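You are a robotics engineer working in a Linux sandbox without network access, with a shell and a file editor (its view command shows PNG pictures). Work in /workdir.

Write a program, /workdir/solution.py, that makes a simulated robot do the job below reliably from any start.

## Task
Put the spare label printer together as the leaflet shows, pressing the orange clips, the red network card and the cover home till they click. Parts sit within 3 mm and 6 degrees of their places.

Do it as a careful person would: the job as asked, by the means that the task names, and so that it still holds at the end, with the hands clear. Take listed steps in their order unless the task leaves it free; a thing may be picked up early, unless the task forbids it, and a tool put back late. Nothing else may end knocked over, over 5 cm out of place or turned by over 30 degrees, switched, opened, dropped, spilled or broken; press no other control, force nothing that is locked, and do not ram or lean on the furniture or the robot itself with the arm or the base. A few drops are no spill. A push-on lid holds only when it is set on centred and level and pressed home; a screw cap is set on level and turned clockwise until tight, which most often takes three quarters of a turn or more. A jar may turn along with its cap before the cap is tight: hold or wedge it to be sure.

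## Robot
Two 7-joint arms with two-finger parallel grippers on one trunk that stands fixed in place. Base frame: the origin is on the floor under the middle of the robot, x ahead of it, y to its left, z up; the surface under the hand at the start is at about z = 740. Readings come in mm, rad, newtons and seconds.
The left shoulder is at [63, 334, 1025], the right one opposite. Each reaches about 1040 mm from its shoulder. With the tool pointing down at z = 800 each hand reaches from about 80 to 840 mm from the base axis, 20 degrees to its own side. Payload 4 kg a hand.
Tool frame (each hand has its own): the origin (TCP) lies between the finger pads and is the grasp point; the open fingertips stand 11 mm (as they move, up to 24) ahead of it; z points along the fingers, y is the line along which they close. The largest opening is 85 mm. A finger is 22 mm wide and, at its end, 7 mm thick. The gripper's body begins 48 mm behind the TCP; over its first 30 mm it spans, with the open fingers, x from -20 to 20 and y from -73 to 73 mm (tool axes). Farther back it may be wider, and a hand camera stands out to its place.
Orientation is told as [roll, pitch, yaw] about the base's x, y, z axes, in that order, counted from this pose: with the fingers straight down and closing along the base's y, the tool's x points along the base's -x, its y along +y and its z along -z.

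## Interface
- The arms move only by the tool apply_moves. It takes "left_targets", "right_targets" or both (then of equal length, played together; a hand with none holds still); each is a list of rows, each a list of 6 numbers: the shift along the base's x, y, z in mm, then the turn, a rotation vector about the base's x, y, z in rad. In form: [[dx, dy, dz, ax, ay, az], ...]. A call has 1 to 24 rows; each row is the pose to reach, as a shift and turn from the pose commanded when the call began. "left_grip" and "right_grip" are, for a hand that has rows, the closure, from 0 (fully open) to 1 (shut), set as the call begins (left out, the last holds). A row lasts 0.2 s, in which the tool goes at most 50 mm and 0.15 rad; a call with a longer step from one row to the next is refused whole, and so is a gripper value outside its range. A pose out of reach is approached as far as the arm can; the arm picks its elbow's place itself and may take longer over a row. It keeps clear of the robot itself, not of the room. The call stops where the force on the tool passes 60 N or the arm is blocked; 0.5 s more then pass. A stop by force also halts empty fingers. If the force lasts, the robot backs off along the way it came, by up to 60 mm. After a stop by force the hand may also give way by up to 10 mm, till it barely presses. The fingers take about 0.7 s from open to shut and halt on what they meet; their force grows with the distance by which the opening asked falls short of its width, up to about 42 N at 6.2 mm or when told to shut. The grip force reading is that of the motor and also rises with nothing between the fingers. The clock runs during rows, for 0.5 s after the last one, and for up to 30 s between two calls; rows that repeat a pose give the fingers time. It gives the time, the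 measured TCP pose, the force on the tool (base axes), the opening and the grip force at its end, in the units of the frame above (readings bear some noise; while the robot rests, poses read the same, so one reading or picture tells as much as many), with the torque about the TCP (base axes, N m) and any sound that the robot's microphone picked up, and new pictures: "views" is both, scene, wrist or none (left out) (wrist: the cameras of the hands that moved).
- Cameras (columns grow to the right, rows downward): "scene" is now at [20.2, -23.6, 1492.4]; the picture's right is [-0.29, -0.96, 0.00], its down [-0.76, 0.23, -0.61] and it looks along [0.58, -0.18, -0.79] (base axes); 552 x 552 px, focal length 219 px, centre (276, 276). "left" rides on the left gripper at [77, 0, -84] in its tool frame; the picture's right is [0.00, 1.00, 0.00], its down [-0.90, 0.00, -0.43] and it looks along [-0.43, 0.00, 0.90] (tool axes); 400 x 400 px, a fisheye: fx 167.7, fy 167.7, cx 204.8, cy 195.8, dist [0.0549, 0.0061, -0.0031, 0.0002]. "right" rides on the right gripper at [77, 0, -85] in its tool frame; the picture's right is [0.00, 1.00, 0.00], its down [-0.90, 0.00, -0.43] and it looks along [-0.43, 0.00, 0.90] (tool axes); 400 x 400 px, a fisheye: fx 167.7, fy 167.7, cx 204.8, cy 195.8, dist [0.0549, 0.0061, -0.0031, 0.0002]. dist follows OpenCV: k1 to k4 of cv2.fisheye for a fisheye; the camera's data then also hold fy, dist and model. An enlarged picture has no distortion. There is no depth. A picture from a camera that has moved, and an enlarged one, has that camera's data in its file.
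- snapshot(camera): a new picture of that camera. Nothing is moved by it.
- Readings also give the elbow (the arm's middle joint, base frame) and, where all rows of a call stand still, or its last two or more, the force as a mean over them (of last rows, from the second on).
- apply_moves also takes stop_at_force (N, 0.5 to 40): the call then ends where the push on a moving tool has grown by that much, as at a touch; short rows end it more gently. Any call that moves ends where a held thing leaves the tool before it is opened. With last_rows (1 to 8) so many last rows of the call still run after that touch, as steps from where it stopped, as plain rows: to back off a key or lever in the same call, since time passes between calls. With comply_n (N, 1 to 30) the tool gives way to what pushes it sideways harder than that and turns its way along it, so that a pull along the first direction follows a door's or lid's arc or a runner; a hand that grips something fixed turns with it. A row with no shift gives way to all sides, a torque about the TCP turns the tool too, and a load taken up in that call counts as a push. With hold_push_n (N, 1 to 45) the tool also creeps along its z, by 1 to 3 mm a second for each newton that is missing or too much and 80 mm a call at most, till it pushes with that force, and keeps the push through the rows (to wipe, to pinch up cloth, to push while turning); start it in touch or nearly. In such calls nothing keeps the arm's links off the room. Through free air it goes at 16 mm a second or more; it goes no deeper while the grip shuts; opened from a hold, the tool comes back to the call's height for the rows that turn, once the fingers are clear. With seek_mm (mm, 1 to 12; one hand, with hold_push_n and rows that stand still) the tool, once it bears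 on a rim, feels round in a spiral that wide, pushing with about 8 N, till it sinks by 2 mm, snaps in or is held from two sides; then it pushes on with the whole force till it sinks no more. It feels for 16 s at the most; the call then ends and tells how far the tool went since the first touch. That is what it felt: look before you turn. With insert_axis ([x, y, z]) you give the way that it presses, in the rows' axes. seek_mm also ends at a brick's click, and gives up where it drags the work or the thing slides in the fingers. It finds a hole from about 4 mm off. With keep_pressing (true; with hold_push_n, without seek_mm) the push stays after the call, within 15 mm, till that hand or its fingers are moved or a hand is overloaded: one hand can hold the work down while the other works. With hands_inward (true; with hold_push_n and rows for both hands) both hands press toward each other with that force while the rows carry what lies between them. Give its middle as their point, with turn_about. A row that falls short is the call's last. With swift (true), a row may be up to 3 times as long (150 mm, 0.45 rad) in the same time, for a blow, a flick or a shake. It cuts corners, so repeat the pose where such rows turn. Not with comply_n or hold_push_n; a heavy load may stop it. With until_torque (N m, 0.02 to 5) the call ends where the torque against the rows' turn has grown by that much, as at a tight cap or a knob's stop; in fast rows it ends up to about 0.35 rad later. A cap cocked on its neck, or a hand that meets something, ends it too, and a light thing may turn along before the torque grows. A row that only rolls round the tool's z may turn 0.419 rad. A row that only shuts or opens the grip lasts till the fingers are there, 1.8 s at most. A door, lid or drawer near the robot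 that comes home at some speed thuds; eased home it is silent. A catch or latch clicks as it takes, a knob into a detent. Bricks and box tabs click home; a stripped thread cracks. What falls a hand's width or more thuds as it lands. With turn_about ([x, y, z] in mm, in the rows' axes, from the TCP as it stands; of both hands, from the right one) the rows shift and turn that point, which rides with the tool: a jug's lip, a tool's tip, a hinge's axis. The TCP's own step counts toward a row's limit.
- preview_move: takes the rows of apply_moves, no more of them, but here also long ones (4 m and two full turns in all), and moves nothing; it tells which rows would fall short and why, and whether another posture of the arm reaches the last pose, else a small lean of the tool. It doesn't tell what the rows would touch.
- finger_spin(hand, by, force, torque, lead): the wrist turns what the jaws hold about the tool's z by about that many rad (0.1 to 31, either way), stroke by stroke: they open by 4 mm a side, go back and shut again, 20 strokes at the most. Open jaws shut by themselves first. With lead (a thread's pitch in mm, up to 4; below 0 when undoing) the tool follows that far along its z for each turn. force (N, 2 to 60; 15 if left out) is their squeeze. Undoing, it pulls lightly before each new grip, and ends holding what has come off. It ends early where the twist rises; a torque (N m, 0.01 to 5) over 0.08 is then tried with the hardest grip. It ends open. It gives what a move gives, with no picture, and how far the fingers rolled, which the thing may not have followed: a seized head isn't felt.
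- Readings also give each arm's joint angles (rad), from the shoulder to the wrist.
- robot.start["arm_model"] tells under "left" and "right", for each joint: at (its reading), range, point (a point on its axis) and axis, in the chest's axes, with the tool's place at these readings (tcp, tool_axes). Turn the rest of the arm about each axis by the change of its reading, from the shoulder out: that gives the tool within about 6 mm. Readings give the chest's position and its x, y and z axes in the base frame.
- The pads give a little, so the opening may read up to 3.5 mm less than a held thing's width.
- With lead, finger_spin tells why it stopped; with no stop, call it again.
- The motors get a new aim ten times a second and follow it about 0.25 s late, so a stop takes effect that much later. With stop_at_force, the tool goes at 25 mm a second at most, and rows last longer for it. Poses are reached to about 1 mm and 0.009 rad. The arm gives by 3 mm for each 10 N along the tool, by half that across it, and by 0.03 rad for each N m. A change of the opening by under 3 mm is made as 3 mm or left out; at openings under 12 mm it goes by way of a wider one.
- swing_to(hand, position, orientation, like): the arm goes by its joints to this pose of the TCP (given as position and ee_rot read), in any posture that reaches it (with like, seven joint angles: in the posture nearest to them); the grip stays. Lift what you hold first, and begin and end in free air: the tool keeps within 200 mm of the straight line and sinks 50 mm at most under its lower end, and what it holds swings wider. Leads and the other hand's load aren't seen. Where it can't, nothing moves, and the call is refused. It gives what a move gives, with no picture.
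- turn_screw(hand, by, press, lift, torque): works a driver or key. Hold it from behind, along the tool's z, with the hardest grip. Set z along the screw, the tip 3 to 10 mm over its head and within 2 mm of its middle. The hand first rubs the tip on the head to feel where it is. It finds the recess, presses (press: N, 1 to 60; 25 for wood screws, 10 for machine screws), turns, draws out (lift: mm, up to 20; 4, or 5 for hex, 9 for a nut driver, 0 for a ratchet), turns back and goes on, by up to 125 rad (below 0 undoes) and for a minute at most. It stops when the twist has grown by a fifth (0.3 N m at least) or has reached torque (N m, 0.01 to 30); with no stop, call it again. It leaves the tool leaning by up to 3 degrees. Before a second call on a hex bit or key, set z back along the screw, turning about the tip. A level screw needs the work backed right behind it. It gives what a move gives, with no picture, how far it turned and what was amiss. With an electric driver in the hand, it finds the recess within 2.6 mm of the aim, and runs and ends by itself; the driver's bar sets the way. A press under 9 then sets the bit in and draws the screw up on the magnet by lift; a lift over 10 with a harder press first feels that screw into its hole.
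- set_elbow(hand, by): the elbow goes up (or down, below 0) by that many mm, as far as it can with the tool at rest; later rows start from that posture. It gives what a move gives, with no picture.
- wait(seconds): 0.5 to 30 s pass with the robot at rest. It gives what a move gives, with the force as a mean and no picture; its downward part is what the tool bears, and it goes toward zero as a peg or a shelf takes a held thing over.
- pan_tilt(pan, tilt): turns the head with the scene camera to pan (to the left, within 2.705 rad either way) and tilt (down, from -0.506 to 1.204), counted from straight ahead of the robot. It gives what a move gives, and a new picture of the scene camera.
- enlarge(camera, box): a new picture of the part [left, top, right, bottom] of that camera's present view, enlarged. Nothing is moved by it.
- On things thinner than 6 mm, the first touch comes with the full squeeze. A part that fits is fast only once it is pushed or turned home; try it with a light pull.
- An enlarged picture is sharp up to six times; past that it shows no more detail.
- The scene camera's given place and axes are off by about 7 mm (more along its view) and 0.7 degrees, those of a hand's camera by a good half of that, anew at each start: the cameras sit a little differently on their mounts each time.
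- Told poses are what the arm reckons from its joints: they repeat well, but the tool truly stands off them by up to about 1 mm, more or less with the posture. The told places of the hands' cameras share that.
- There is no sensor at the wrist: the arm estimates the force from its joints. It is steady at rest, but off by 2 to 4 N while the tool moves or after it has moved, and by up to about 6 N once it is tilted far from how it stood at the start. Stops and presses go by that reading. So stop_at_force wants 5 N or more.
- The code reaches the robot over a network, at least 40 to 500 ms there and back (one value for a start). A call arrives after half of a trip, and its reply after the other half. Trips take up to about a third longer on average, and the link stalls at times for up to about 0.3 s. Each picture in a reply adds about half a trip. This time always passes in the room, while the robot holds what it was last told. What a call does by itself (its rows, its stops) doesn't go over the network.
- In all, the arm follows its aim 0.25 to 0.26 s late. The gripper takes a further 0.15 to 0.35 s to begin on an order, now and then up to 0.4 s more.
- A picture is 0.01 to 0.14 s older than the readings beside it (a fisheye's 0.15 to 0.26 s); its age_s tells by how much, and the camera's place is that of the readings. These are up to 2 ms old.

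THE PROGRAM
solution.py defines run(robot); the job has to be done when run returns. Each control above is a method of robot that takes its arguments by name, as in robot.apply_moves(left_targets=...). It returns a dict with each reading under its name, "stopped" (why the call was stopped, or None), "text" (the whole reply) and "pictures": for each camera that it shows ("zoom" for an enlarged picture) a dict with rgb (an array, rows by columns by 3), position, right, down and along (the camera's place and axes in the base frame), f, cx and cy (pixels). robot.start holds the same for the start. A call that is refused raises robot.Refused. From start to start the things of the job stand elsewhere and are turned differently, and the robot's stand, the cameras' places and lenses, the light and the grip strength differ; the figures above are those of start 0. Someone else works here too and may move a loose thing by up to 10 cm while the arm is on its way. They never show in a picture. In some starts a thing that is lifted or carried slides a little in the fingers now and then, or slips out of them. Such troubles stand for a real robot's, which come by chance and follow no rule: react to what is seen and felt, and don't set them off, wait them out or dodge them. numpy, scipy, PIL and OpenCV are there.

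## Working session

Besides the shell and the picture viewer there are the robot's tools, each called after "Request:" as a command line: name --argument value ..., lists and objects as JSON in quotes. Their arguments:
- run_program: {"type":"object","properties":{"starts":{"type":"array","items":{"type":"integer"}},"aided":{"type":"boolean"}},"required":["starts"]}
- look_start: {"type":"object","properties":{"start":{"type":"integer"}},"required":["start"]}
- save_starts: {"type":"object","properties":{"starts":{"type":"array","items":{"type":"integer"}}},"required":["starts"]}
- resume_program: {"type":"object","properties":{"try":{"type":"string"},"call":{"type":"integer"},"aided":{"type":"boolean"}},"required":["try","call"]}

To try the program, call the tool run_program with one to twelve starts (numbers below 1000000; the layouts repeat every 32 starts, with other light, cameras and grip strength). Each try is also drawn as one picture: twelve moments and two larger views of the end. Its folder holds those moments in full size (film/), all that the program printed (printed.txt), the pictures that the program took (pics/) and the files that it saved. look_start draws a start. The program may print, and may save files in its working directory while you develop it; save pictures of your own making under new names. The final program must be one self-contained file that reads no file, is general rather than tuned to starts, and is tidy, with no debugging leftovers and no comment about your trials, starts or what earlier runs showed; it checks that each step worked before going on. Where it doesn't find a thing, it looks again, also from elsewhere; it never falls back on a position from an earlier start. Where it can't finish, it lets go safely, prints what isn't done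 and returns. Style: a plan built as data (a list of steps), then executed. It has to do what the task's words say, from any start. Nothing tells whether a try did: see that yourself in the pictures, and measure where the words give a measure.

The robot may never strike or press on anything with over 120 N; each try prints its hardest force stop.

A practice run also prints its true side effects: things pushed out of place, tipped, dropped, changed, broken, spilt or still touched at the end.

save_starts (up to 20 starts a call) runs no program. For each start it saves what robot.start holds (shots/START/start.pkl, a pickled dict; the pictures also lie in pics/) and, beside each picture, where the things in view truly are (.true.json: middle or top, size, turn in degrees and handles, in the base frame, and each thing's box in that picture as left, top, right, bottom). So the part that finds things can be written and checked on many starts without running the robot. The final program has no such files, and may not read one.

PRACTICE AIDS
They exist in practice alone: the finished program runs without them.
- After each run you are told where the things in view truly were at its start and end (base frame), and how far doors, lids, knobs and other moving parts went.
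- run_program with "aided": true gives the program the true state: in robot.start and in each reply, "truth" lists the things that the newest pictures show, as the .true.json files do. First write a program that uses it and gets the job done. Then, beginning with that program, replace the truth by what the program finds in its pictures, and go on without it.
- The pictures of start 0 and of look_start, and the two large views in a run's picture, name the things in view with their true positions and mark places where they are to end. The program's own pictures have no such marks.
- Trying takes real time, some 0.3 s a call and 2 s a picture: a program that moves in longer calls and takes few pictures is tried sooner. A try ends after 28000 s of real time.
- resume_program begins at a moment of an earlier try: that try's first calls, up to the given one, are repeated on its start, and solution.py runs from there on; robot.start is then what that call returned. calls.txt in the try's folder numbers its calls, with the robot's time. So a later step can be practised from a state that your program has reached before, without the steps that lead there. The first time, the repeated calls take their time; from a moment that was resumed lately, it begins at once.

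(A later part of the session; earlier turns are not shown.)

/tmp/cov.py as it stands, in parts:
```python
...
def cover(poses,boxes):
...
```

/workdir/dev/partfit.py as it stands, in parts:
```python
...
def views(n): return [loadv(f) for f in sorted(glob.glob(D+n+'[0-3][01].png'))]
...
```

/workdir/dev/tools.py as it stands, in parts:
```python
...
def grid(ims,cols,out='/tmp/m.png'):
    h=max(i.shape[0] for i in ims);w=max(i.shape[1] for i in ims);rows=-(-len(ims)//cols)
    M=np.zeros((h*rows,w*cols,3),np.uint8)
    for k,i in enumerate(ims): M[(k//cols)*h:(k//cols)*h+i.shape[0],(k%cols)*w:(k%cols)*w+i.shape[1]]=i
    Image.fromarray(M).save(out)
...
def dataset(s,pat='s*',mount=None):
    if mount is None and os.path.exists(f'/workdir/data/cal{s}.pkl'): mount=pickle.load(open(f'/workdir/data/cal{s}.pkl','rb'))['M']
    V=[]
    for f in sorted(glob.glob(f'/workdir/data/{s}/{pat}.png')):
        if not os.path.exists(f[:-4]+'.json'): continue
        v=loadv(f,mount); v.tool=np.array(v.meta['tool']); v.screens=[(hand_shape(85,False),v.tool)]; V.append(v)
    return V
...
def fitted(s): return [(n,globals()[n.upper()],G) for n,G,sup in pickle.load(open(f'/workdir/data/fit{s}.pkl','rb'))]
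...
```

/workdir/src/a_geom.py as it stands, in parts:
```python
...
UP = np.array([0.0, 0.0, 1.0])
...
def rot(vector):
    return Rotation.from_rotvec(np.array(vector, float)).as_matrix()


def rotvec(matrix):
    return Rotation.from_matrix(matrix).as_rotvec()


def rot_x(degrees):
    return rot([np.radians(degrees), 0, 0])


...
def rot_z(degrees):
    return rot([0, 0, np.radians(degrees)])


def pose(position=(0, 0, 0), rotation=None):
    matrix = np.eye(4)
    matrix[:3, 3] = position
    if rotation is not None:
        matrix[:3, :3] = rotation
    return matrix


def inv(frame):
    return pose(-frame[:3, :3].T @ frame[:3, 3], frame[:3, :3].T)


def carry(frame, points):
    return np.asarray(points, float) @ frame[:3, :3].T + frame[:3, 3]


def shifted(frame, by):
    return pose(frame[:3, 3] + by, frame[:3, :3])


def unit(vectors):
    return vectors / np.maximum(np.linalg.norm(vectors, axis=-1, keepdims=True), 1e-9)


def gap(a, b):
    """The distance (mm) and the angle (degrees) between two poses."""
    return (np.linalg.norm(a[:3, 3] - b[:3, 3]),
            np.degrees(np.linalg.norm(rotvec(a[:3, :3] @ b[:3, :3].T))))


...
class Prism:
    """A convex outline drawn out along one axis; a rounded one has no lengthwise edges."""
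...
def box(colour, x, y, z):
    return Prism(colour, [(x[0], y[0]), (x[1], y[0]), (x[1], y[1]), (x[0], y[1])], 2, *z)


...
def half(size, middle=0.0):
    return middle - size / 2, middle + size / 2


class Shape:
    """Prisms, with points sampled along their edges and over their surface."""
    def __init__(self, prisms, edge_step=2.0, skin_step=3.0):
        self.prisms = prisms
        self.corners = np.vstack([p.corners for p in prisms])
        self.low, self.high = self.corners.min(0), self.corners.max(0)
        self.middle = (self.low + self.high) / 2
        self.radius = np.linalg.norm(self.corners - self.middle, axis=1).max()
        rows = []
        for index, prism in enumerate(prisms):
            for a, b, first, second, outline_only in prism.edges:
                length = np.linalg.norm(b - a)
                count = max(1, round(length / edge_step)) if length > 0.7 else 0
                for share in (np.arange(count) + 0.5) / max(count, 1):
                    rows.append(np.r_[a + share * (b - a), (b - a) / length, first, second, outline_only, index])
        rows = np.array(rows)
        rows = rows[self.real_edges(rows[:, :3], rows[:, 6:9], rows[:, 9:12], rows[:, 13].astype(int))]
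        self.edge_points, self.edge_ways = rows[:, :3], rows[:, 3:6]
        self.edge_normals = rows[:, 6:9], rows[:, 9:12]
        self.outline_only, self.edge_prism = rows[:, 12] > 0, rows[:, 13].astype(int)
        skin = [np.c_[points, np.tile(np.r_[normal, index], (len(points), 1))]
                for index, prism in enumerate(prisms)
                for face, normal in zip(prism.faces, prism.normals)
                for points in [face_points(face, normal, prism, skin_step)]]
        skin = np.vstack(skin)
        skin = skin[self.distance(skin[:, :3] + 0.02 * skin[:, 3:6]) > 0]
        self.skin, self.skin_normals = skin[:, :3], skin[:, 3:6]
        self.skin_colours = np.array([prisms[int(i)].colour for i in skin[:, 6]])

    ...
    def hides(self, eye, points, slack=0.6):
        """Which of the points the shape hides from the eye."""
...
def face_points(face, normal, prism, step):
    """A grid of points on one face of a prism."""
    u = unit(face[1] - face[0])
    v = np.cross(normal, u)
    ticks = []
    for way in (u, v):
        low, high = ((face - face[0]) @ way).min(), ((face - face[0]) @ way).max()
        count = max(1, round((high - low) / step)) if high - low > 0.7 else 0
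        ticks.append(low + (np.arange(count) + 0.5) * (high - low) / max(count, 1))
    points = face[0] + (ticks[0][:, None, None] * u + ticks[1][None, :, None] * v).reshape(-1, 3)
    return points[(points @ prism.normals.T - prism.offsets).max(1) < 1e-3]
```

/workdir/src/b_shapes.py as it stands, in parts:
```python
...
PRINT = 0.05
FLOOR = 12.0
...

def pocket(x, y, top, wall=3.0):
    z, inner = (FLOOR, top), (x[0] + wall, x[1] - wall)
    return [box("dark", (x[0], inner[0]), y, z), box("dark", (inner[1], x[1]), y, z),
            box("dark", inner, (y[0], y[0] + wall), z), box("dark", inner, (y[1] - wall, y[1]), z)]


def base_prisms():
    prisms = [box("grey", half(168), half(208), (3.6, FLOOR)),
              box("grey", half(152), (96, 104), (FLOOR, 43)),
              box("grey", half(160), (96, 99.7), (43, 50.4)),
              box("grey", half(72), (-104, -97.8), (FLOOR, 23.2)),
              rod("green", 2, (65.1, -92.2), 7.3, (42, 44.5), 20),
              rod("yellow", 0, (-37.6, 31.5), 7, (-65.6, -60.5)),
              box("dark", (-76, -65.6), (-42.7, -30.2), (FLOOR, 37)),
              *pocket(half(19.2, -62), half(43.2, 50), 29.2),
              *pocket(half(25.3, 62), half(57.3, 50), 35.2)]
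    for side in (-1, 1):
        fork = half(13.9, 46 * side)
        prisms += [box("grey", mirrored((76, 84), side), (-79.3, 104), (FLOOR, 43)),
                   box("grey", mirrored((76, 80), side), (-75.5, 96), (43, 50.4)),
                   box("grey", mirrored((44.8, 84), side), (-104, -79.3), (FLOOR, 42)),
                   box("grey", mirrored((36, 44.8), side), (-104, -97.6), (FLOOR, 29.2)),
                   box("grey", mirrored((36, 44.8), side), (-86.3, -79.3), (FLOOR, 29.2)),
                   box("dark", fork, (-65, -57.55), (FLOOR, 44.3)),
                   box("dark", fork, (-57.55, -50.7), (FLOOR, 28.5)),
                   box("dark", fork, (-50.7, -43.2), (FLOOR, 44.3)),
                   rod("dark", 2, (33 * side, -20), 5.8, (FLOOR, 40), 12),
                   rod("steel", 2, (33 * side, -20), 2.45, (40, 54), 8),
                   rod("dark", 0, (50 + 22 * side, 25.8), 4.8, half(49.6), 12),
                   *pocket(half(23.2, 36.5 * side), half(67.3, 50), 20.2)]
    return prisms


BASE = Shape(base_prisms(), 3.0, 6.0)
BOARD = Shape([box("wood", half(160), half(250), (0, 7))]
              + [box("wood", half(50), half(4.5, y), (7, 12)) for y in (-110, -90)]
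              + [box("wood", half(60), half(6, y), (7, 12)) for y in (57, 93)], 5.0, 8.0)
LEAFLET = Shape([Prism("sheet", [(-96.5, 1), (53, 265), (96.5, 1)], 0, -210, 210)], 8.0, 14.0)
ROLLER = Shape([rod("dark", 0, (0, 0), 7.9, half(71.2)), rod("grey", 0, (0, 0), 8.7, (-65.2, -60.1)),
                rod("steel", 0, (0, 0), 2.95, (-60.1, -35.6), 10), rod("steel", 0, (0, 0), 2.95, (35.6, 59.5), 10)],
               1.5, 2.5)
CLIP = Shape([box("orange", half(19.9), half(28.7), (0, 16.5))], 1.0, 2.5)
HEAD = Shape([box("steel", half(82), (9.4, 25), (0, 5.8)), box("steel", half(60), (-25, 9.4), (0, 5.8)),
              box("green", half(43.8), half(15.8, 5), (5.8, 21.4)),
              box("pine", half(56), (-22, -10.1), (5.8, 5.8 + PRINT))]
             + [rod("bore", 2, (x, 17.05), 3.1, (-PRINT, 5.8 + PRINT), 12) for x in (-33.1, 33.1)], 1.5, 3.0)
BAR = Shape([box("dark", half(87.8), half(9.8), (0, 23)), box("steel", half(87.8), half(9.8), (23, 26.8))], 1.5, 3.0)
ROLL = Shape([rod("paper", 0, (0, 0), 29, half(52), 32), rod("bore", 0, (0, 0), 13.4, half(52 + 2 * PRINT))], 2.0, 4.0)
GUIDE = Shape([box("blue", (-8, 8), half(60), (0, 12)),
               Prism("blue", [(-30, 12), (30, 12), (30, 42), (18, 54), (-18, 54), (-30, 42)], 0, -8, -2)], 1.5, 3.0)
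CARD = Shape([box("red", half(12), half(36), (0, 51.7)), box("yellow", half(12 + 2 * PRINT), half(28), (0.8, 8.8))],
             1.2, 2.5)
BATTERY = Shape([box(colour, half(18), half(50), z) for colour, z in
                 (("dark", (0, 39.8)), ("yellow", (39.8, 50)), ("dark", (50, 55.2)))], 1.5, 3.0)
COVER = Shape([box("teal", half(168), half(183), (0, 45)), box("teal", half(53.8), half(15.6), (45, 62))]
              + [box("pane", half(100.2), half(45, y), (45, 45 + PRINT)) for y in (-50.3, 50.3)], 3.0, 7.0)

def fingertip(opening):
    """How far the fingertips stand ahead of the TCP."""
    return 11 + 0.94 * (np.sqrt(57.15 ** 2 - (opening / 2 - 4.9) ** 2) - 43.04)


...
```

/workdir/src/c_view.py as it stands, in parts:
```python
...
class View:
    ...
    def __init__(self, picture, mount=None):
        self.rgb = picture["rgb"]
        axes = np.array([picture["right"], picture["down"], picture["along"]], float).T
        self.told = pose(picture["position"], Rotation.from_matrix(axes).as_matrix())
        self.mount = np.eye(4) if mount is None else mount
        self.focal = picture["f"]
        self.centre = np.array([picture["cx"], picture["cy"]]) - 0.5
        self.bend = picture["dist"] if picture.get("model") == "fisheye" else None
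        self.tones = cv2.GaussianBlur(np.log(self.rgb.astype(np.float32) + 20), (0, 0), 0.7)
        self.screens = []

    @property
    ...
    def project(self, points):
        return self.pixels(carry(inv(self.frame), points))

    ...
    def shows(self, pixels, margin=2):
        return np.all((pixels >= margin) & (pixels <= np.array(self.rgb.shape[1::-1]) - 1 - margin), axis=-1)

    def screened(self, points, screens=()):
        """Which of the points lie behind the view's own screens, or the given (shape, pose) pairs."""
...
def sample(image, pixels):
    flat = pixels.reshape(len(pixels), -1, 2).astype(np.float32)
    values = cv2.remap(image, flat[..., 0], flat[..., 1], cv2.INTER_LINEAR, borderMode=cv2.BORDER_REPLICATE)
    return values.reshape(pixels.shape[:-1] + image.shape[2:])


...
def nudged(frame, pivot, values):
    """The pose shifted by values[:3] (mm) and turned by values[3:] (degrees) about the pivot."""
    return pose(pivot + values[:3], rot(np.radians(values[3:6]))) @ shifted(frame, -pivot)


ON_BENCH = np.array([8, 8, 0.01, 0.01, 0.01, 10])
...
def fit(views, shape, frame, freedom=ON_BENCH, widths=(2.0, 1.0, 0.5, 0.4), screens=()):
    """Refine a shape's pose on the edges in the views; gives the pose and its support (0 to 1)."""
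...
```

View /tmp/m.png

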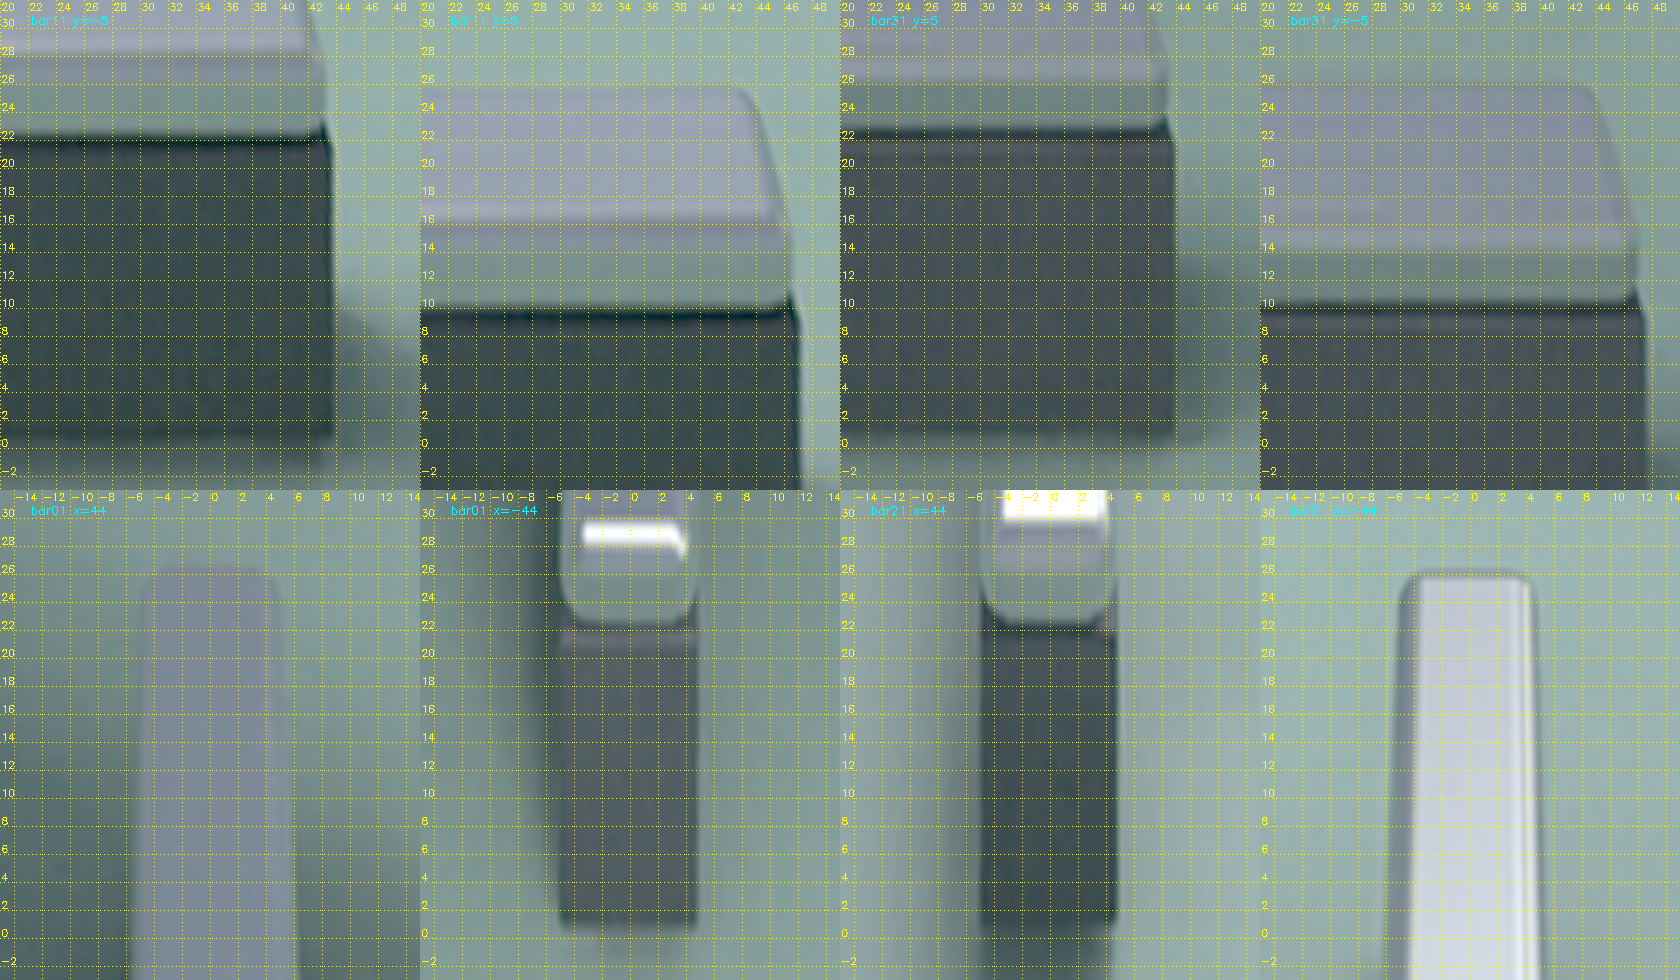

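```bash
cd /workdir && python3 - <<'EOF'
s=open('src/b_shapes.py').read()
a=s.index('CLIP = '); b=s.index('HEAD = ')
s=s[:a]+'''CLIP = Shape([box("orange", half(19.8), half(28.6), (6.5, 16.3)), *walls("orange", half(19.8), half(28.6), (0, 6.5), 2.6)],
             1.0, 2.5)
'''+s[b:]
a=s.index('BAR = '); b=s.index('ROLL = Shape')
s=s[:a]+'''BAR = Shape([box("dark", half(87.8), half(9.9), (0.6, 22.4)),
             Prism("steel", [(-4.95, 22.4), (4.95, 22.4), (4.95, 26.2), (4.4, 27.5), (3.2, 28), (-3.2, 28),
                             (-4.4, 27.5), (-4.95, 26.2)], 0, *half(87.2), rounded=True)], 1.5, 3.0)
'''+s[b:]
a=s.index('def pocket'); b=s.index('def base_prisms')
s=s[:a]+'''def walls(colour, x, y, z, thickness=3.0):
    inner = (x[0] + thickness, x[1] - thickness)
    return [box(colour, (x[0], inner[0]), y, z), box(colour, (inner[1], x[1]), y, z),
            box(colour, inner, (y[0], y[0] + thickness), z), box(colour, inner, (y[1] - thickness, y[1]), z)]


'''+s[b:]
s=s.replace('*pocket(half(19.2, -62), half(43.2, 50), 29.2)','*walls("dark", half(19.2, -62), half(43.2, 50), (FLOOR, 29.2))')
s=s.replace('*pocket(half(25.3, 62), half(57.3, 50), 35.2)','*walls("dark", half(25.3, 62), half(57.3, 50), (FLOOR, 35.2))')
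s=s.replace('*pocket(half(23.2, 36.5 * side), half(67.3, 50), 20.2)','*walls("dark", half(23.2, 36.5 * side), half(67.3, 50), (FLOOR, 20.2))')
a=s.index('COVER = '); b=s.index('def fingertip')
s=s[:a]+'''COVER = Shape([box("teal", half(167.4), half(182.4), (0, 45.5)), box("teal", half(54.2), half(15.4), (45.5, 62.2))]
              + [box("pane", half(99.8), half(44.8, y), (45.5, 45.5 + PRINT)) for y in (-50, 50)], 3.0, 7.0)


'''+s[b:]
open('src/b_shapes.py','w').write(s)
EOF
cat > src/c2_kinds.py <<'EOF'
# ---------------------------------------------------------------------------
# What is known of each kind of thing
# ---------------------------------------------------------------------------
BENCH = 740.0
X, Y, Z = np.eye(3)
HALF_TURN = [np.eye(3), rot_z(180)]
NO_TURN = [np.eye(3)]

# marks: the colours that give it away; rests: which of its axes may point up, the usual one first;
# turns: the turns that leave it the same; grips: (closing axis, spans of the block that the pads may take)
Kind = namedtuple("Kind", "name shape marks rests turns grips")
KINDS = {kind.name: kind for kind in (
    Kind("leaflet", LEAFLET, ("pale",), [Z], NO_TURN, []),
    Kind("base", BASE, ("pale", "dark"), [Z], NO_TURN, []),
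    Kind("board", BOARD, ("wood",), [Z], NO_TURN, []),
    Kind("cover", COVER, ("teal",), [Z], HALF_TURN,
         [(1, (half(54), half(16), (46, 62))), (0, (half(54), half(16), (46, 62)))]),
    Kind("roll", ROLL, ("pale",), [Z, X], [rot_x(spin) @ flip for spin in range(0, 360, 15) for flip in HALF_TURN],
         [(0, (half(52), half(40), half(44))), (1, (half(52), half(58), half(8))), (2, (half(52), half(8), half(58)))]),
    Kind("guide", GUIDE, ("blue",), [Z, X, (-0.973, 0, -0.231), Y, -Y], NO_TURN,
         [(1, ((-8, -2), half(60), (0, 42))), (0, ((-8, -2), half(50), (16, 54))), (2, ((-8, -2), half(36), (0, 54)))]),
    Kind("card", CARD, ("red",), [X, Z, -Z, Y], HALF_TURN,
         [(axis, (half(12), half(36), (0, 52))) for axis in (1, 0, 2)]),
    Kind("head", HEAD, ("green",), [Z, -Z, (0, 0.577, -0.817), (0, -0.79, -0.613)], NO_TURN,
         [(axis, (half(44), half(16, 5), (6, 21.4))) for axis in (1, 0)] + [(0, (half(60), (-25, 9), (0, 6)))]),
    Kind("clip", CLIP, ("orange",), [Z, -Z, X, Y], HALF_TURN,
         [(axis, (half(20), half(29), (0, 16.5))) for axis in (0, 1, 2)]),
    Kind("battery", BATTERY, ("dark", "yellow"), [Z, X, Y, -Z], HALF_TURN,
         [(axis, (half(18), half(50), (0, 55.5))) for axis in (1, 0, 2)]),
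    Kind("bar", BAR, ("dark", "pale"), [Z, Y, -Z], HALF_TURN,
         [(axis, (half(88), half(10), (0, 28))) for axis in (1, 2)]),
    Kind("roller", ROLLER, ("dark",), [Z], NO_TURN, [(1, (half(70), half(16), half(8)))]))}


class Thing:
    def __init__(self, kind, frame):
        self.kind, self.shape, self.frame = kind, kind.shape, frame
        self.seated = False

    @property
    def middle(self):
        return carry(self.frame, self.shape.middle)

    @property
    def screen(self):
        return self.shape, self.frame


def upright(up):
    """The smallest turn that brings a direction to point up."""
    axis = np.cross(up, UP)
    angle = np.arctan2(np.linalg.norm(axis), up[2])
    return rot(angle * (unit(axis) if np.linalg.norm(axis) > 1e-6 else X))


def resting(shape, turn, place, level):
    """The pose with this turn that has the shape's middle over a place and its lowest point at a level."""
    origin = np.r_[place[:2], 0] - turn @ shape.middle
    origin[2] = level - (shape.corners @ turn[2]).min()
    return pose(origin, turn)


EOF
cat > src/c3_sight.py <<'EOF'
# ---------------------------------------------------------------------------
# Colours, and finding things by them
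# ---------------------------------------------------------------------------
# Measured against the bench top: hue (degrees), saturation and brightness, then the spreads of
# saturation, of the colour across its hue, and of brightness
COLOURS = {"bench": (-159, 0.27, -0.1, 0.04, 0.025, 0.3), "wood": (-52, 0.37, 0.0, 0.055, 0.035, 0.35),
           "orange": (-52, 0.9, -0.3, 0.25, 0.09, 0.45), "red": (-4, 0.85, -0.4, 0.28, 0.08, 0.4),
           "blue": (138, 0.78, -0.6, 0.18, 0.08, 0.4), "yellow": (-77, 0.85, -0.4, 0.25, 0.15, 0.4),
           "green": (-151, 0.75, -0.4, 0.22, 0.09, 0.4), "teal": (169, 0.54, -0.8, 0.11, 0.05, 0.35),
           "dark": (170, 0.1, -1.15, 0.13, 0.08, 0.33), "pale": (-52, 0.01, 0.2, 0.07, 0.06, 0.45)}
SEEN_AS = {"grey": ("pale", "dark"), "steel": ("pale", "dark"), "paper": ("pale",), "sheet": ("pale",),
           "pine": ("green",), "pane": ("teal",), "bore": ("dark", "wood", "pale")}
NEUTRAL = np.array([0.25, 0.1])
AREA_LOW, AREA_HIGH, CELL = np.array([220, -900]), np.array([1050, 330]), 3.0


def chroma(logs):
    return logs[..., [0, 2]] - logs[..., 1:2]


def bench_colour(views):
    """The commonest colour (as logarithms) that the views show."""
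    logs = np.vstack([view.logs[::6, ::6].reshape(-1, 3) for view in views])
    counts, *edges = np.histogram2d(*chroma(logs).T, bins=60, range=[(-0.75, 0.45), (-0.6, 0.6)])
    greenish = np.where(edges[0][1:, None] < -0.12, cv2.GaussianBlur(counts, (0, 0), 1.0), 0)
    peak = np.unravel_index(greenish.argmax(), counts.shape)
    near = np.linalg.norm(chroma(logs) - [edges[0][peak[0]] + 0.01, edges[1][peak[1]] + 0.01], axis=1) < 0.06
    return np.median(logs[near], axis=0)


def colour_shares(view, names):
    """For each pixel, the chance that it has one of these colours."""
    if view.shares is None:
        logs = view.logs - view.bench.astype(np.float32)
        flat, level = chroma(logs) - NEUTRAL.astype(np.float32), logs.mean(2)
        odds = {}
        for name, (hue, saturation, brightness, *spreads) in COLOURS.items():
            along, across = (flat @ rot_z(hue)[:2, :2].astype(np.float32)).transpose(2, 0, 1)
            misses = (along - saturation, across, level - brightness)
            odds[name] = (1 + sum((m / s) ** 2 for m, s in zip(misses, spreads)) / 8) ** -5.5 / float(np.prod(spreads))
        total = sum(odds.values())
        view.shares = {name: (value / total).astype(np.float16) for name, value in odds.items()}
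    return sum(view.shares[name].astype(np.float32) for name in names)


class Patches:
    """The surface points of a shape that one view shows, with their areas and expected colours."""

    def __init__(self, view, shape, frame, screens=(), count=160):
        eye = carry(inv(frame), view.eye)
        facing = (unit(eye - shape.skin) * shape.skin_normals).sum(1)
        chosen = np.flatnonzero(facing > 0.15)
        share = min(1.0, count / len(chosen))
        chosen = np.random.default_rng(0).permutation(chosen)[:count]
        chosen = chosen[~shape.hides(eye, shape.skin[chosen], 0.02)]
        chosen = chosen[~view.screened(carry(frame, shape.skin[chosen]), screens)]
        self.view, self.points = view, carry(frame, shape.skin[chosen])
        self.areas, self.colours = facing[chosen] * shape.skin_areas[chosen] / share, shape.skin_colours[chosen]

    def agreement(self, shifts):
        """For each shift of the shape: the area that shows its own colour, and the area in view."""
        good, seen = np.zeros((2, len(shifts)))
        for colour in np.unique(self.colours):
            mine = self.colours == colour
            pixels = self.view.project(self.points[mine] + shifts[:, None])
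            areas = self.view.shows(pixels) * self.areas[mine]
            good += (sample(self.view.coloured(SEEN_AS.get(colour, (colour,))), pixels) * areas).sum(1)
            seen += areas.sum(1)
        return good, seen


def likeness(views, shape, frame, screens=()):
    """The share of the shape's visible surface that shows its own colours."""
    good, seen = np.sum([Patches(v, shape, frame, screens, 500).agreement(np.zeros((1, 3))) for v in views], axis=0)
    return float(good[0] / max(seen[0], 1.0))


def lattice(reach, first=X, second=Y, count=7):
    ticks = np.linspace(-reach, reach, count)
    return (ticks[:, None, None] * first + ticks[None, :, None] * second).reshape(-1, 3)


def best_shift(views, shape, frame, shifts, screens=()):
    """The shift with which the shape best covers its colours, as (merit, pose)."""
    good, seen = np.sum([Patches(v, shape, frame, screens).agreement(shifts) for v in views], axis=0)
    merit = 2 * good - seen
    return merit.max(), shifted(frame, shifts[merit.argmax()])


def silhouettes(view, things, margin=2):
    """Which pixels the things and the hand cover."""
    mask = np.zeros(view.rgb.shape[:2], np.uint8)
    for shape, frame in (*view.screens, *(thing.screen for thing in things)):
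        for prism in shape.prisms:
            local = carry(inv(view.frame) @ frame, prism.corners)
            if local[:, 2].max() > 10:
                pixels = np.clip(view.pixels(local), -2e4, 2e4).round().astype(np.int32)
                cv2.fillConvexPoly(mask, cv2.convexHull(pixels), 1)
    return cv2.dilate(mask, np.ones((2 * margin + 1,) * 2, np.uint8)) > 0


def from_above(view, image, level):
    """An image of the view, laid out on the bench's grid at this height."""
    cells = np.array([[0, CELL, AREA_LOW[0]], [CELL, 0, AREA_LOW[1]], [0, 0, level], [0, 0, 1]])
    lens = np.array([[view.focal, 0, view.centre[0]], [0, view.focal, view.centre[1]], [0, 0, 1]])
    size = ((AREA_HIGH - AREA_LOW) / CELL).astype(int)[::-1]
    return cv2.warpPerspective(image, lens @ inv(view.frame)[:3] @ cells, tuple(size),
                               flags=cv2.INTER_LINEAR | cv2.WARP_INVERSE_MAP)


def seeds(kind, views, known, count):
    """Places on the bench where the kind's colours show apart from the known things, likeliest first."""
    extent = np.sort(kind.shape.high - kind.shape.low)
    layers = []
    for view in views:
        open_pixels = (~silhouettes(view, known)).astype(np.float32)
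        layers.append(cv2.blur(np.dstack([view.coloured(kind.marks) * open_pixels, open_pixels]), (3, 3)))
    heat = 0
    for height in (6, 18, 34):
        if height < extent[2]:
            votes = sum(from_above(view, layer, BENCH + height) for view, layer in zip(views, layers))
            heat = heat + cv2.GaussianBlur((votes[..., 0] / (votes[..., 1] + 0.3)) ** 2, (0, 0), extent[1] / 4 / CELL)
    span = int(extent[2] / CELL) | 1
    peaks = np.argwhere((heat == cv2.dilate(heat, np.ones((span, span), np.uint8))) & (heat > 0.04))
    return [AREA_LOW + CELL * peak for peak in sorted(peaks, key=lambda p: -heat[tuple(p)])[:count]]


def best_views(views, shape, place, screens, count):
    """The views that show most of what may stand at a place."""
    points = place + lattice(0.6 * shape.radius, count=5)
    shown = np.array([(v.shows(v.project(points)) & ~v.screened(points, screens)).mean() for v in views])
    merit = shown / np.sqrt([np.linalg.norm(v.eye - place) for v in views])
    return [views[i] for i in np.argsort(-merit)[:count] if shown[i] > 0.4 * shown.max()]


def neighbours(things, place, reach):
    return [t for t in things if np.linalg.norm((t.middle - place)[:2]) < t.shape.radius + reach]


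def support_level(place, known):
    """The height of what a thing at this place stands on."""
    for thing in known:
        top = {"board": 7.0, "base": FLOOR}.get(thing.kind.name)
        if top and np.all(np.abs(carry(inv(thing.frame), np.r_[place[:2], BENCH])[:2]) < thing.shape.high[:2]):
            return BENCH + top
    return BENCH


def guesses(kind, views, place, level, rests, screens):
    """The poses about a place that best cover the kind's colours."""
    shape, found = kind.shape, []
    for up in rests:
        turn = upright(up)
        twofold = any(np.allclose(turn @ same @ turn.T, rot_z(180), atol=0.01) for same in kind.turns)
        ring = [best_shift(views, shape, resting(shape, rot_z(yaw) @ turn, place, level),
                           lattice(0.5 * shape.radius), screens) for yaw in range(0, 180 if twofold else 360, 15)]
        found += [here for i, here in enumerate(ring) if here[0] >= max(ring[i - 1][0], ring[(i + 1) % len(ring)][0])]
    for _, frame in sorted(found, key=lambda item: -item[0])[:2 + len(rests)]:
        for step in (6.0, 2.0):
            turned = [nudged(frame, carry(frame, shape.middle), np.r_[0, 0, 0, 0, 0, k * step]) for k in (-1, 0, 1)]
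            _, frame = max((best_shift(views, shape, f, lattice(step / 36 * shape.radius), screens) for f in turned),
                           key=lambda item: item[0])
        yield frame


def refine(kind, views, frame, screens, widths=(2.0, 1.0, 0.5, 0.4), freedom=(8, 8, 4, 4, 4, 10)):
    """Fit a pose to the edges, levelled if it is nearly so; gives a score (0 to 1) and the pose."""
    shape = kind.shape
    frame, support = fit(views, shape, frame, freedom if kind.grips else ON_BENCH, widths, screens)
    ups = [same @ unit(np.array(up, float)) for up in kind.rests for same in kind.turns]
    up = max(ups, key=lambda u: u @ frame[2, :3])
    if kind.name == "roller":
        up = unit(frame[2, :3] * [0, 1, 1])
        frame, up = frame @ pose(rotation=upright(up).T), Z
    lean = upright(frame[:3, :3] @ up)
    if np.linalg.norm(rotvec(lean)) < np.radians(3) or kind.name == "roll":
        level = nudged(frame, carry(frame, shape.middle), np.r_[0, 0, 0, np.degrees(rotvec(lean))])
        frame, support = fit(views, shape, level, (2, 2, 1, 0.01, 0.01, 2), widths[-2:], screens)
    return support * likeness(views, shape, frame, screens), frame


def search(kind, views, known, rests, count):
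    """All that looks like the kind, as (score, pose), the best first."""
    found = []
    for place in seeds(kind, views, known, count):
        level = support_level(place, known)
        middle = np.r_[place, level + 10]
        screens = [thing.screen for thing in neighbours(known, middle, kind.shape.radius + 70)]
        chosen = best_views(views, kind.shape, middle, screens, 4 if kind.grips else 8)
        if chosen:
            widths = [w for w in (8, 4) if w < kind.shape.radius / 15] + [2.0, 1.0, 0.5, 0.4]
            found += sorted((refine(kind, chosen, frame, screens, widths)
                             for frame in guesses(kind, chosen, place, level, rests, screens)), key=lambda f: -f[0])[:1]
    return sorted(found, key=lambda item: -item[0])


EOF
python3 - <<'EOF'
s=open('/workdir/src/a_geom.py').read()
s=s.replace('''        skin = [np.c_[points, np.tile(np.r_[normal, index], (len(points), 1))]
                for index, prism in enumerate(prisms)
                for face, normal in zip(prism.faces, prism.normals)
                for points in [face_points(face, normal, prism, skin_step)]]
''','''        skin = [np.c_[points, np.tile(np.r_[normal, index, area], (len(points), 1))]
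                for index, prism in enumerate(prisms)
                for face, normal in zip(prism.faces, prism.normals)
                for points, area in [face_points(face, normal, prism, skin_step)]]
''').replace("self.skin, self.skin_normals = skin[:, :3], skin[:, 3:6]","self.skin, self.skin_normals, self.skin_areas = skin[:, :3], skin[:, 3:6], skin[:, 7]")
s=s.replace('''    """A grid of points on one face of a prism."""''','''    """A grid of points on one face of a prism, and the area that each stands for."""''')
s=s.replace("    ticks = []\n","    ticks, area = [], 1.0\n").replace("(high - low) / max(count, 1))\n    points","(high - low) / max(count, 1))\n        area *= (high - low) / max(count, 1)\n    points").replace(".max(1) < 1e-3]\n",".max(1) < 1e-3], area\n")
open('/workdir/src/a_geom.py','w').write(s)
s=open('/workdir/src/c_view.py').read()
s=s.replace("        self.screens = []\n","""        self.logs = np.log(cv2.GaussianBlur(self.rgb.astype(np.float32), (0, 0), 1.0) + 4)
        self.screens, self.bench, self.shares = [], None, None
        self.coloured = functools.lru_cache(maxsize=4)(functools.partial(colour_shares, self))
""")
open('/workdir/src/c_view.py','w').write(s)
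EOF
mv src/c_view.py src/c1_view.py
cat > /tmp/d.py <<'EOF'
exec(open('dev/tools.py').read())
def err(kind,F,G):
    if kind.name=='roller': return np.linalg.norm(F[:3,3]-G[:3,3]),np.degrees(np.arccos(np.clip(F[:3,0]@G[:3,0],-1,1)))
    return np.linalg.norm(carry(F,kind.shape.middle)-carry(G,kind.shape.middle)),min(gap(F@pose(rotation=t),G)[1] for t in kind.turns)
for s in map(int,sys.argv[1:]):
    t0=time.time()
    V=dataset(s,'s*'); b=bench_colour(V)
    for v in V: v.bench=b
    T=fitted(s); known=[]; line=[]
    for kind in KINDS.values():
        n=2 if kind.name in('clip','guide') else 1; t1=time.time()
        found=search(kind,V,known,kind.rests[:1],n+2)
        for k,(sc,F) in enumerate(found):
            e=min([err(kind,F,G) for m,sh,G in T if m==kind.name]+[(999,0)])
            if k<n: known.append(Thing(kind,F)); line.append(f'{kind.name} {sc:.2f}'+(f' !!{e[0]:.0f}/{e[1]:.0f}' if e[0]>2.5 or e[1]>4 else ''))
            elif k==n: line[-1]+=f' ({sc:.2f})'
    print(s,round(time.time()-t0),'s',', '.join(line),flush=True)
EOF
python3 /tmp/d.py 0 3 2>&1 | tail
```

```text
0 15 s leaflet 0.60 !!11/0 (0.06), base 0.61 (0.04), board 0.45, cover 0.71 (0.01), roll 0.21 !!139/86 (0.14), guide 0.79, guide 0.66, card 0.72 (0.17), head 0.61, clip 0.78, clip 0.73, battery 0.01 !!657/35 (0.01), bar 0.43 (0.07), roller 0.32 !!316/96 (0.10)
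3 15 s leaflet 0.52 !!36/0, base 0.60 (0.08), board 0.44, cover 0.57 (0.00), roll 0.28 !!435/31 (0.16), guide 0.61, guide 0.57, card 0.65 !!2/4 (0.11), head 0.67, clip 0.73, clip 0.68, battery 0.03 !!945/78 (0.02), bar 0.11 !!426/62 (0.09), roller 0.66 !!368/110 (0.12)
```

```bash
cd /workdir && cat > /tmp/e.py <<'EOF'
exec(open('dev/tools.py').read())
pal=dict(bench=(0,90,0),wood=(160,110,60),orange=(255,140,0),red=(255,0,0),blue=(60,60,255),yellow=(255,255,0),green=(0,255,0),teal=(0,200,200),dark=(110,40,130),pale=(230,230,230))
ims=[]
for s in (0,3,13,15):
    V=dataset(s,'s*'); b=bench_colour(V); acc=0
    for v in V:
        v.bench=b; im=sum(v.coloured((n,))[...,None]*np.float32(c) for n,c in pal.items())
        acc=acc+from_above(v,np.dstack([im,np.ones((400,400),np.float32)]),746)
    im=(acc[...,:3]/np.maximum(acc[...,3:],1e-3)).astype(np.uint8)[::-1,::-1]
    ims.append(cv2.resize(im,None,fx=2,fy=2,interpolation=0))
grid(ims,2)
EOF
python3 /tmp/e.py
```

```text
(no output)
```

View /tmp/m.png

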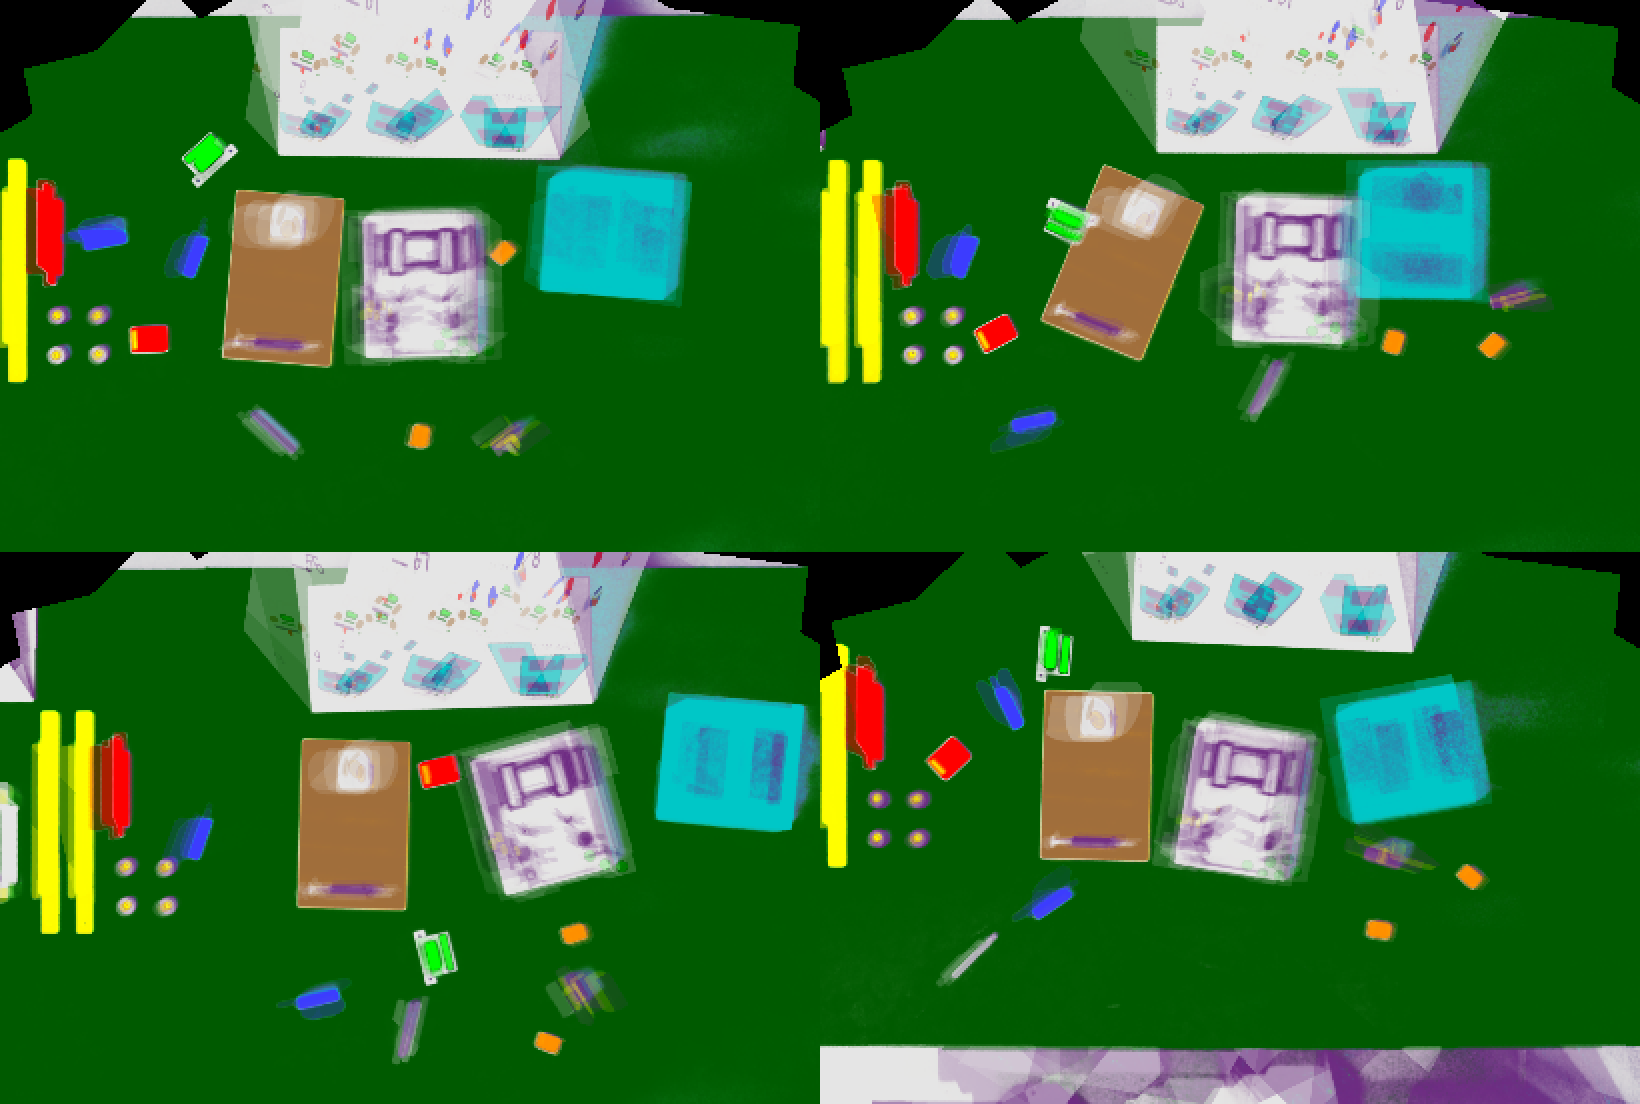

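```bash
cd /workdir && python3 - <<'EOF'
s=open('src/c3_sight.py').read()
s=s.replace("np.array([220, -900]), np.array([1050, 330])","np.array([200, -1000]), np.array([1100, 350])")
s=s.replace('''def seeds(kind, views, known, count):
    """Places on the bench where the kind's colours show apart from the known things, likeliest first."""
    extent = np.sort(kind.shape.high - kind.shape.low)
    layers = []
    for view in views:
        open_pixels = (~silhouettes(view, known)).astype(np.float32)
''','''def bench_extent(views):
    """The cells of the grid that lie on the bench top."""
    green = np.max([from_above(view, view.coloured(("bench",)), BENCH) for view in views], axis=0) > 0.7
    cells = cv2.findNonZero(cv2.erode(green.astype(np.uint8), np.ones((7, 7), np.uint8)))
    return cv2.fillConvexPoly(np.zeros(green.shape, np.uint8), cv2.convexHull(cells), 1) > 0


def seeds(kind, views, known, area):
    """Places in the area where the kind's colours show apart from the known things, likeliest first."""
    extent = np.sort(kind.shape.high - kind.shape.low)
    layers = []
    for view in views:
        open_pixels = (~silhouettes(view, [t for t in known if t.kind.name != "board"])).astype(np.float32)
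''')
s=s.replace("heat = heat + cv2.GaussianBlur((votes[..., 0] / (votes[..., 1] + 0.3)) ** 2, (0, 0), extent[1] / 4 / CELL)","""share = area * votes[..., 0] / (votes[..., 1] + 0.3)
            heat = heat + cv2.GaussianBlur(share ** 2, (0, 0), extent[1] / 4 / CELL)""")
s=s.replace("key=lambda p: -heat[tuple(p)])[:count]]","key=lambda p: -heat[tuple(p)])]").replace("heat > 0.04","heat > 0.02")
s=s.replace('''def search(kind, views, known, rests, count):
    """All that looks like the kind, as (score, pose), the best first."""
    found = []
    for place in seeds(kind, views, known, count):
''','''def search(kind, views, known, area, rests, wanted=1):
    """What looks like the kind, as (score, pose), the best first."""
    found = []
    for place in seeds(kind, views, known, area)[:10]:
        if sum(score > SURE for score, _ in found) >= wanted:
            break
''')
s=s.replace("NEUTRAL = np","SURE, LIKELY = 0.45, 0.25\nNEUTRAL = np")
open('src/c3_sight.py','w').write(s)
s=open('src/c2_kinds.py').read()
s=s.replace('("dark", "yellow")','("dark",)')
open('src/c2_kinds.py','w').write(s)
s=open('/tmp/d.py').read()
s=s.replace("T=fitted(s);","A=bench_extent(V); SURE=2; T=fitted(s);").replace("known,kind.rests[:1],n+2","known,A,kind.rests[:1],n")
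open('/tmp/d.py','w').write(s)
EOF
(python3 /tmp/d.py 0 1 2 3 4 5 6 7 > /tmp/o1 2>&1 &  python3 /tmp/d.py 8 9 10 11 12 13 14 15 > /tmp/o2 2>&1; wait); cat /tmp/o1 /tmp/o2
```

```text
0 38 s leaflet 0.57 !!945/1 (0.24), base 0.61 (0.18), board 0.45, cover 0.71 (0.01), roll 0.81 (0.21), guide 0.79, guide 0.66 (0.02), card 0.72 (0.25), head 0.61 (0.12), clip 0.78, clip 0.72 (0.07), battery 0.54 (0.23), bar 0.43 (0.21), roller 0.60 (0.20)
1 34 s leaflet 0.13 !!176/125 (0.07), base 0.58 (0.14), board 0.46, cover 0.68 (0.04), roll 0.69 (0.27), guide 0.69, guide 0.67 (0.06), card 0.64 (0.32), head 0.55 (0.18), clip 0.72, clip 0.64, battery 0.49 (0.24), bar 0.38 !!4/0 (0.34), roller 0.59 (0.23)
2 37 s leaflet 0.62 !!980/180 (0.21), base 0.63 (0.16), board 0.43, cover 0.66 (0.02), roll 0.71 (0.23), guide 0.71, guide 0.65 (0.01), card 0.79 (0.24), head 0.58 (0.12), clip 0.73, clip 0.66 (0.13), battery 0.63 (0.25), bar 0.45 (0.42), roller 0.64 (0.31)
3 35 s leaflet 0.63 !!964/90 (0.16), base 0.69 !!850/91 (0.60), board 0.44, cover 0.56, roll 0.71 (0.20), guide 0.61, guide 0.57 (0.01), card 0.65 !!2/4 (0.12), head 0.67 (0.12), clip 0.73, clip 0.68, battery 0.60 (0.41), bar 0.33 !!234/26 (0.20), roller 0.60 (0.27)
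4 34 s leaflet 0.71 (0.34), base 0.56 (0.18), board 0.41, cover 0.65 (0.01), roll 0.69 (0.11), guide 0.61, guide 0.59, card 0.64 (0.21), head 0.64 (0.04), clip 0.68, clip 0.63 (0.02), battery 0.43 (0.14), bar 0.56 (0.49), roller 0.64 !!283/89 (0.63)
5 28 s leaflet 0.72 (0.57), base 0.49 (0.09), board 0.42, cover 0.60 (0.00), roll 0.65 (0.20), guide 0.60, guide 0.54, card 0.67 (0.29), head 0.50 (0.02), clip 0.66, clip 0.54, battery 0.47 (0.18), bar 0.41 (0.26), roller 0.48 (0.24)
6 31 s leaflet 0.75 (0.70), base 0.61 (0.16), board 0.38, cover 0.69 (0.01), roll 0.74 (0.24), guide 0.68, guide 0.68, card 0.66 (0.25), head 0.71 (0.02), clip 0.76, clip 0.68 (0.04), battery 0.50 (0.17), bar 0.49 (0.29), roller 0.58 (0.45)
7 35 s leaflet 0.54 !!992/180 (0.34), base 0.58 (0.15), board 0.43, cover 0.68 (0.00), roll 0.76 (0.18), guide 0.66, guide 0.65 (0.02), card 0.70 (0.31), head 0.54, clip 0.69, clip 0.67 (0.02), battery 0.46 (0.29), bar 0.23 !!193/47 (0.14), roller 0.40 !!533/13 (0.23)
8 37 s leaflet 0.55 !!999/0 (0.13), base 0.65 (0.12), board 0.45, cover 0.66 (0.02), roll 0.77 (0.25), guide 0.73, guide 0.68 (0.02), card 0.72 (0.26), head 0.69 (0.11), clip 0.76, clip 0.66 (0.02), battery 0.49 (0.24), bar 0.34 !!105/39 (0.19), roller 0.19 !!449/177 (0.18)
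9 37 s leaflet 0.16 !!977/86 (0.11), base 0.58 (0.13), board 0.40, cover 0.70 (0.02), roll 0.21 !!263/22 (0.21), guide 0.62, guide 0.48 !!5/0 (0.02), card 0.54 !!4/0 (0.29), head 0.62 (0.19), clip 0.70, clip 0.66, battery 0.38 (0.24), bar 0.17 !!462/12 (0.13), roller 0.63 (0.24)
10 38 s leaflet 0.11 !!99/73 (0.09), base 0.59 (0.18), board 0.52, cover 0.64 (0.01), roll 0.74 (0.29), guide 0.63, guide 0.61, card 0.63 (0.22), head 0.64 (0.06), clip 0.69, clip 0.69 (0.03), battery 0.56 (0.44), bar 0.45 (0.29), roller 0.60 (0.27)
11 36 s leaflet 0.21 !!985/88 (0.13), base 0.61 (0.13), board 0.41, cover 0.70, roll 0.23 !!414/74 (0.22), guide 0.73, guide 0.72 (0.02), card 0.64 (0.16), head 0.70 (0.23), clip 0.72, clip 0.66 (0.01), battery 0.47 (0.17), bar 0.48 (0.35), roller 0.62 (0.24)
12 34 s leaflet 0.66 !!980/180 (0.33), base 0.52 (0.16), board 0.35, cover 0.67 (0.01), roll 0.67 (0.20), guide 0.67, guide 0.49 (0.02), card 0.60 (0.21), head 0.63 (0.11), clip 0.72, clip 0.64 (0.05), battery 0.47 (0.17), bar 0.58 (0.25), roller 0.55 (0.24)
13 30 s leaflet 0.13 !!20/5 (0.11), base 0.61 (0.56), board 0.46, cover 0.61, roll 0.80 (0.33), guide 0.68, guide 0.65, card 0.68 (0.20), head 0.64 (0.05), clip 0.78, clip 0.62 (0.00), battery 0.47 (0.25), bar 0.46 (0.34), roller 0.55 (0.24)
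14 36 s leaflet 0.27 !!999/0 (0.16), base 0.58 (0.12), board 0.46, cover 0.62 (0.01), roll 0.74 (0.21), guide 0.81, guide 0.66 (0.01), card 0.66 !!1/5 (0.16), head 0.64 (0.13), clip 0.77, clip 0.73 (0.00), battery 0.52 (0.23), bar 0.33 !!192/57 (0.27), roller 0.45 !!325/93 (0.35)
15 30 s leaflet 0.57 !!10/0 (0.06), base 0.57 (0.04), board 0.46, cover 0.62 (0.00), roll 0.71 (0.43), guide 0.73, guide 0.68, card 0.68 (0.23), head 0.54, clip 0.75, clip 0.62, battery 0.45 (0.17), bar 0.48 !!5/0 (0.27), roller 0.59 (0.25)
```

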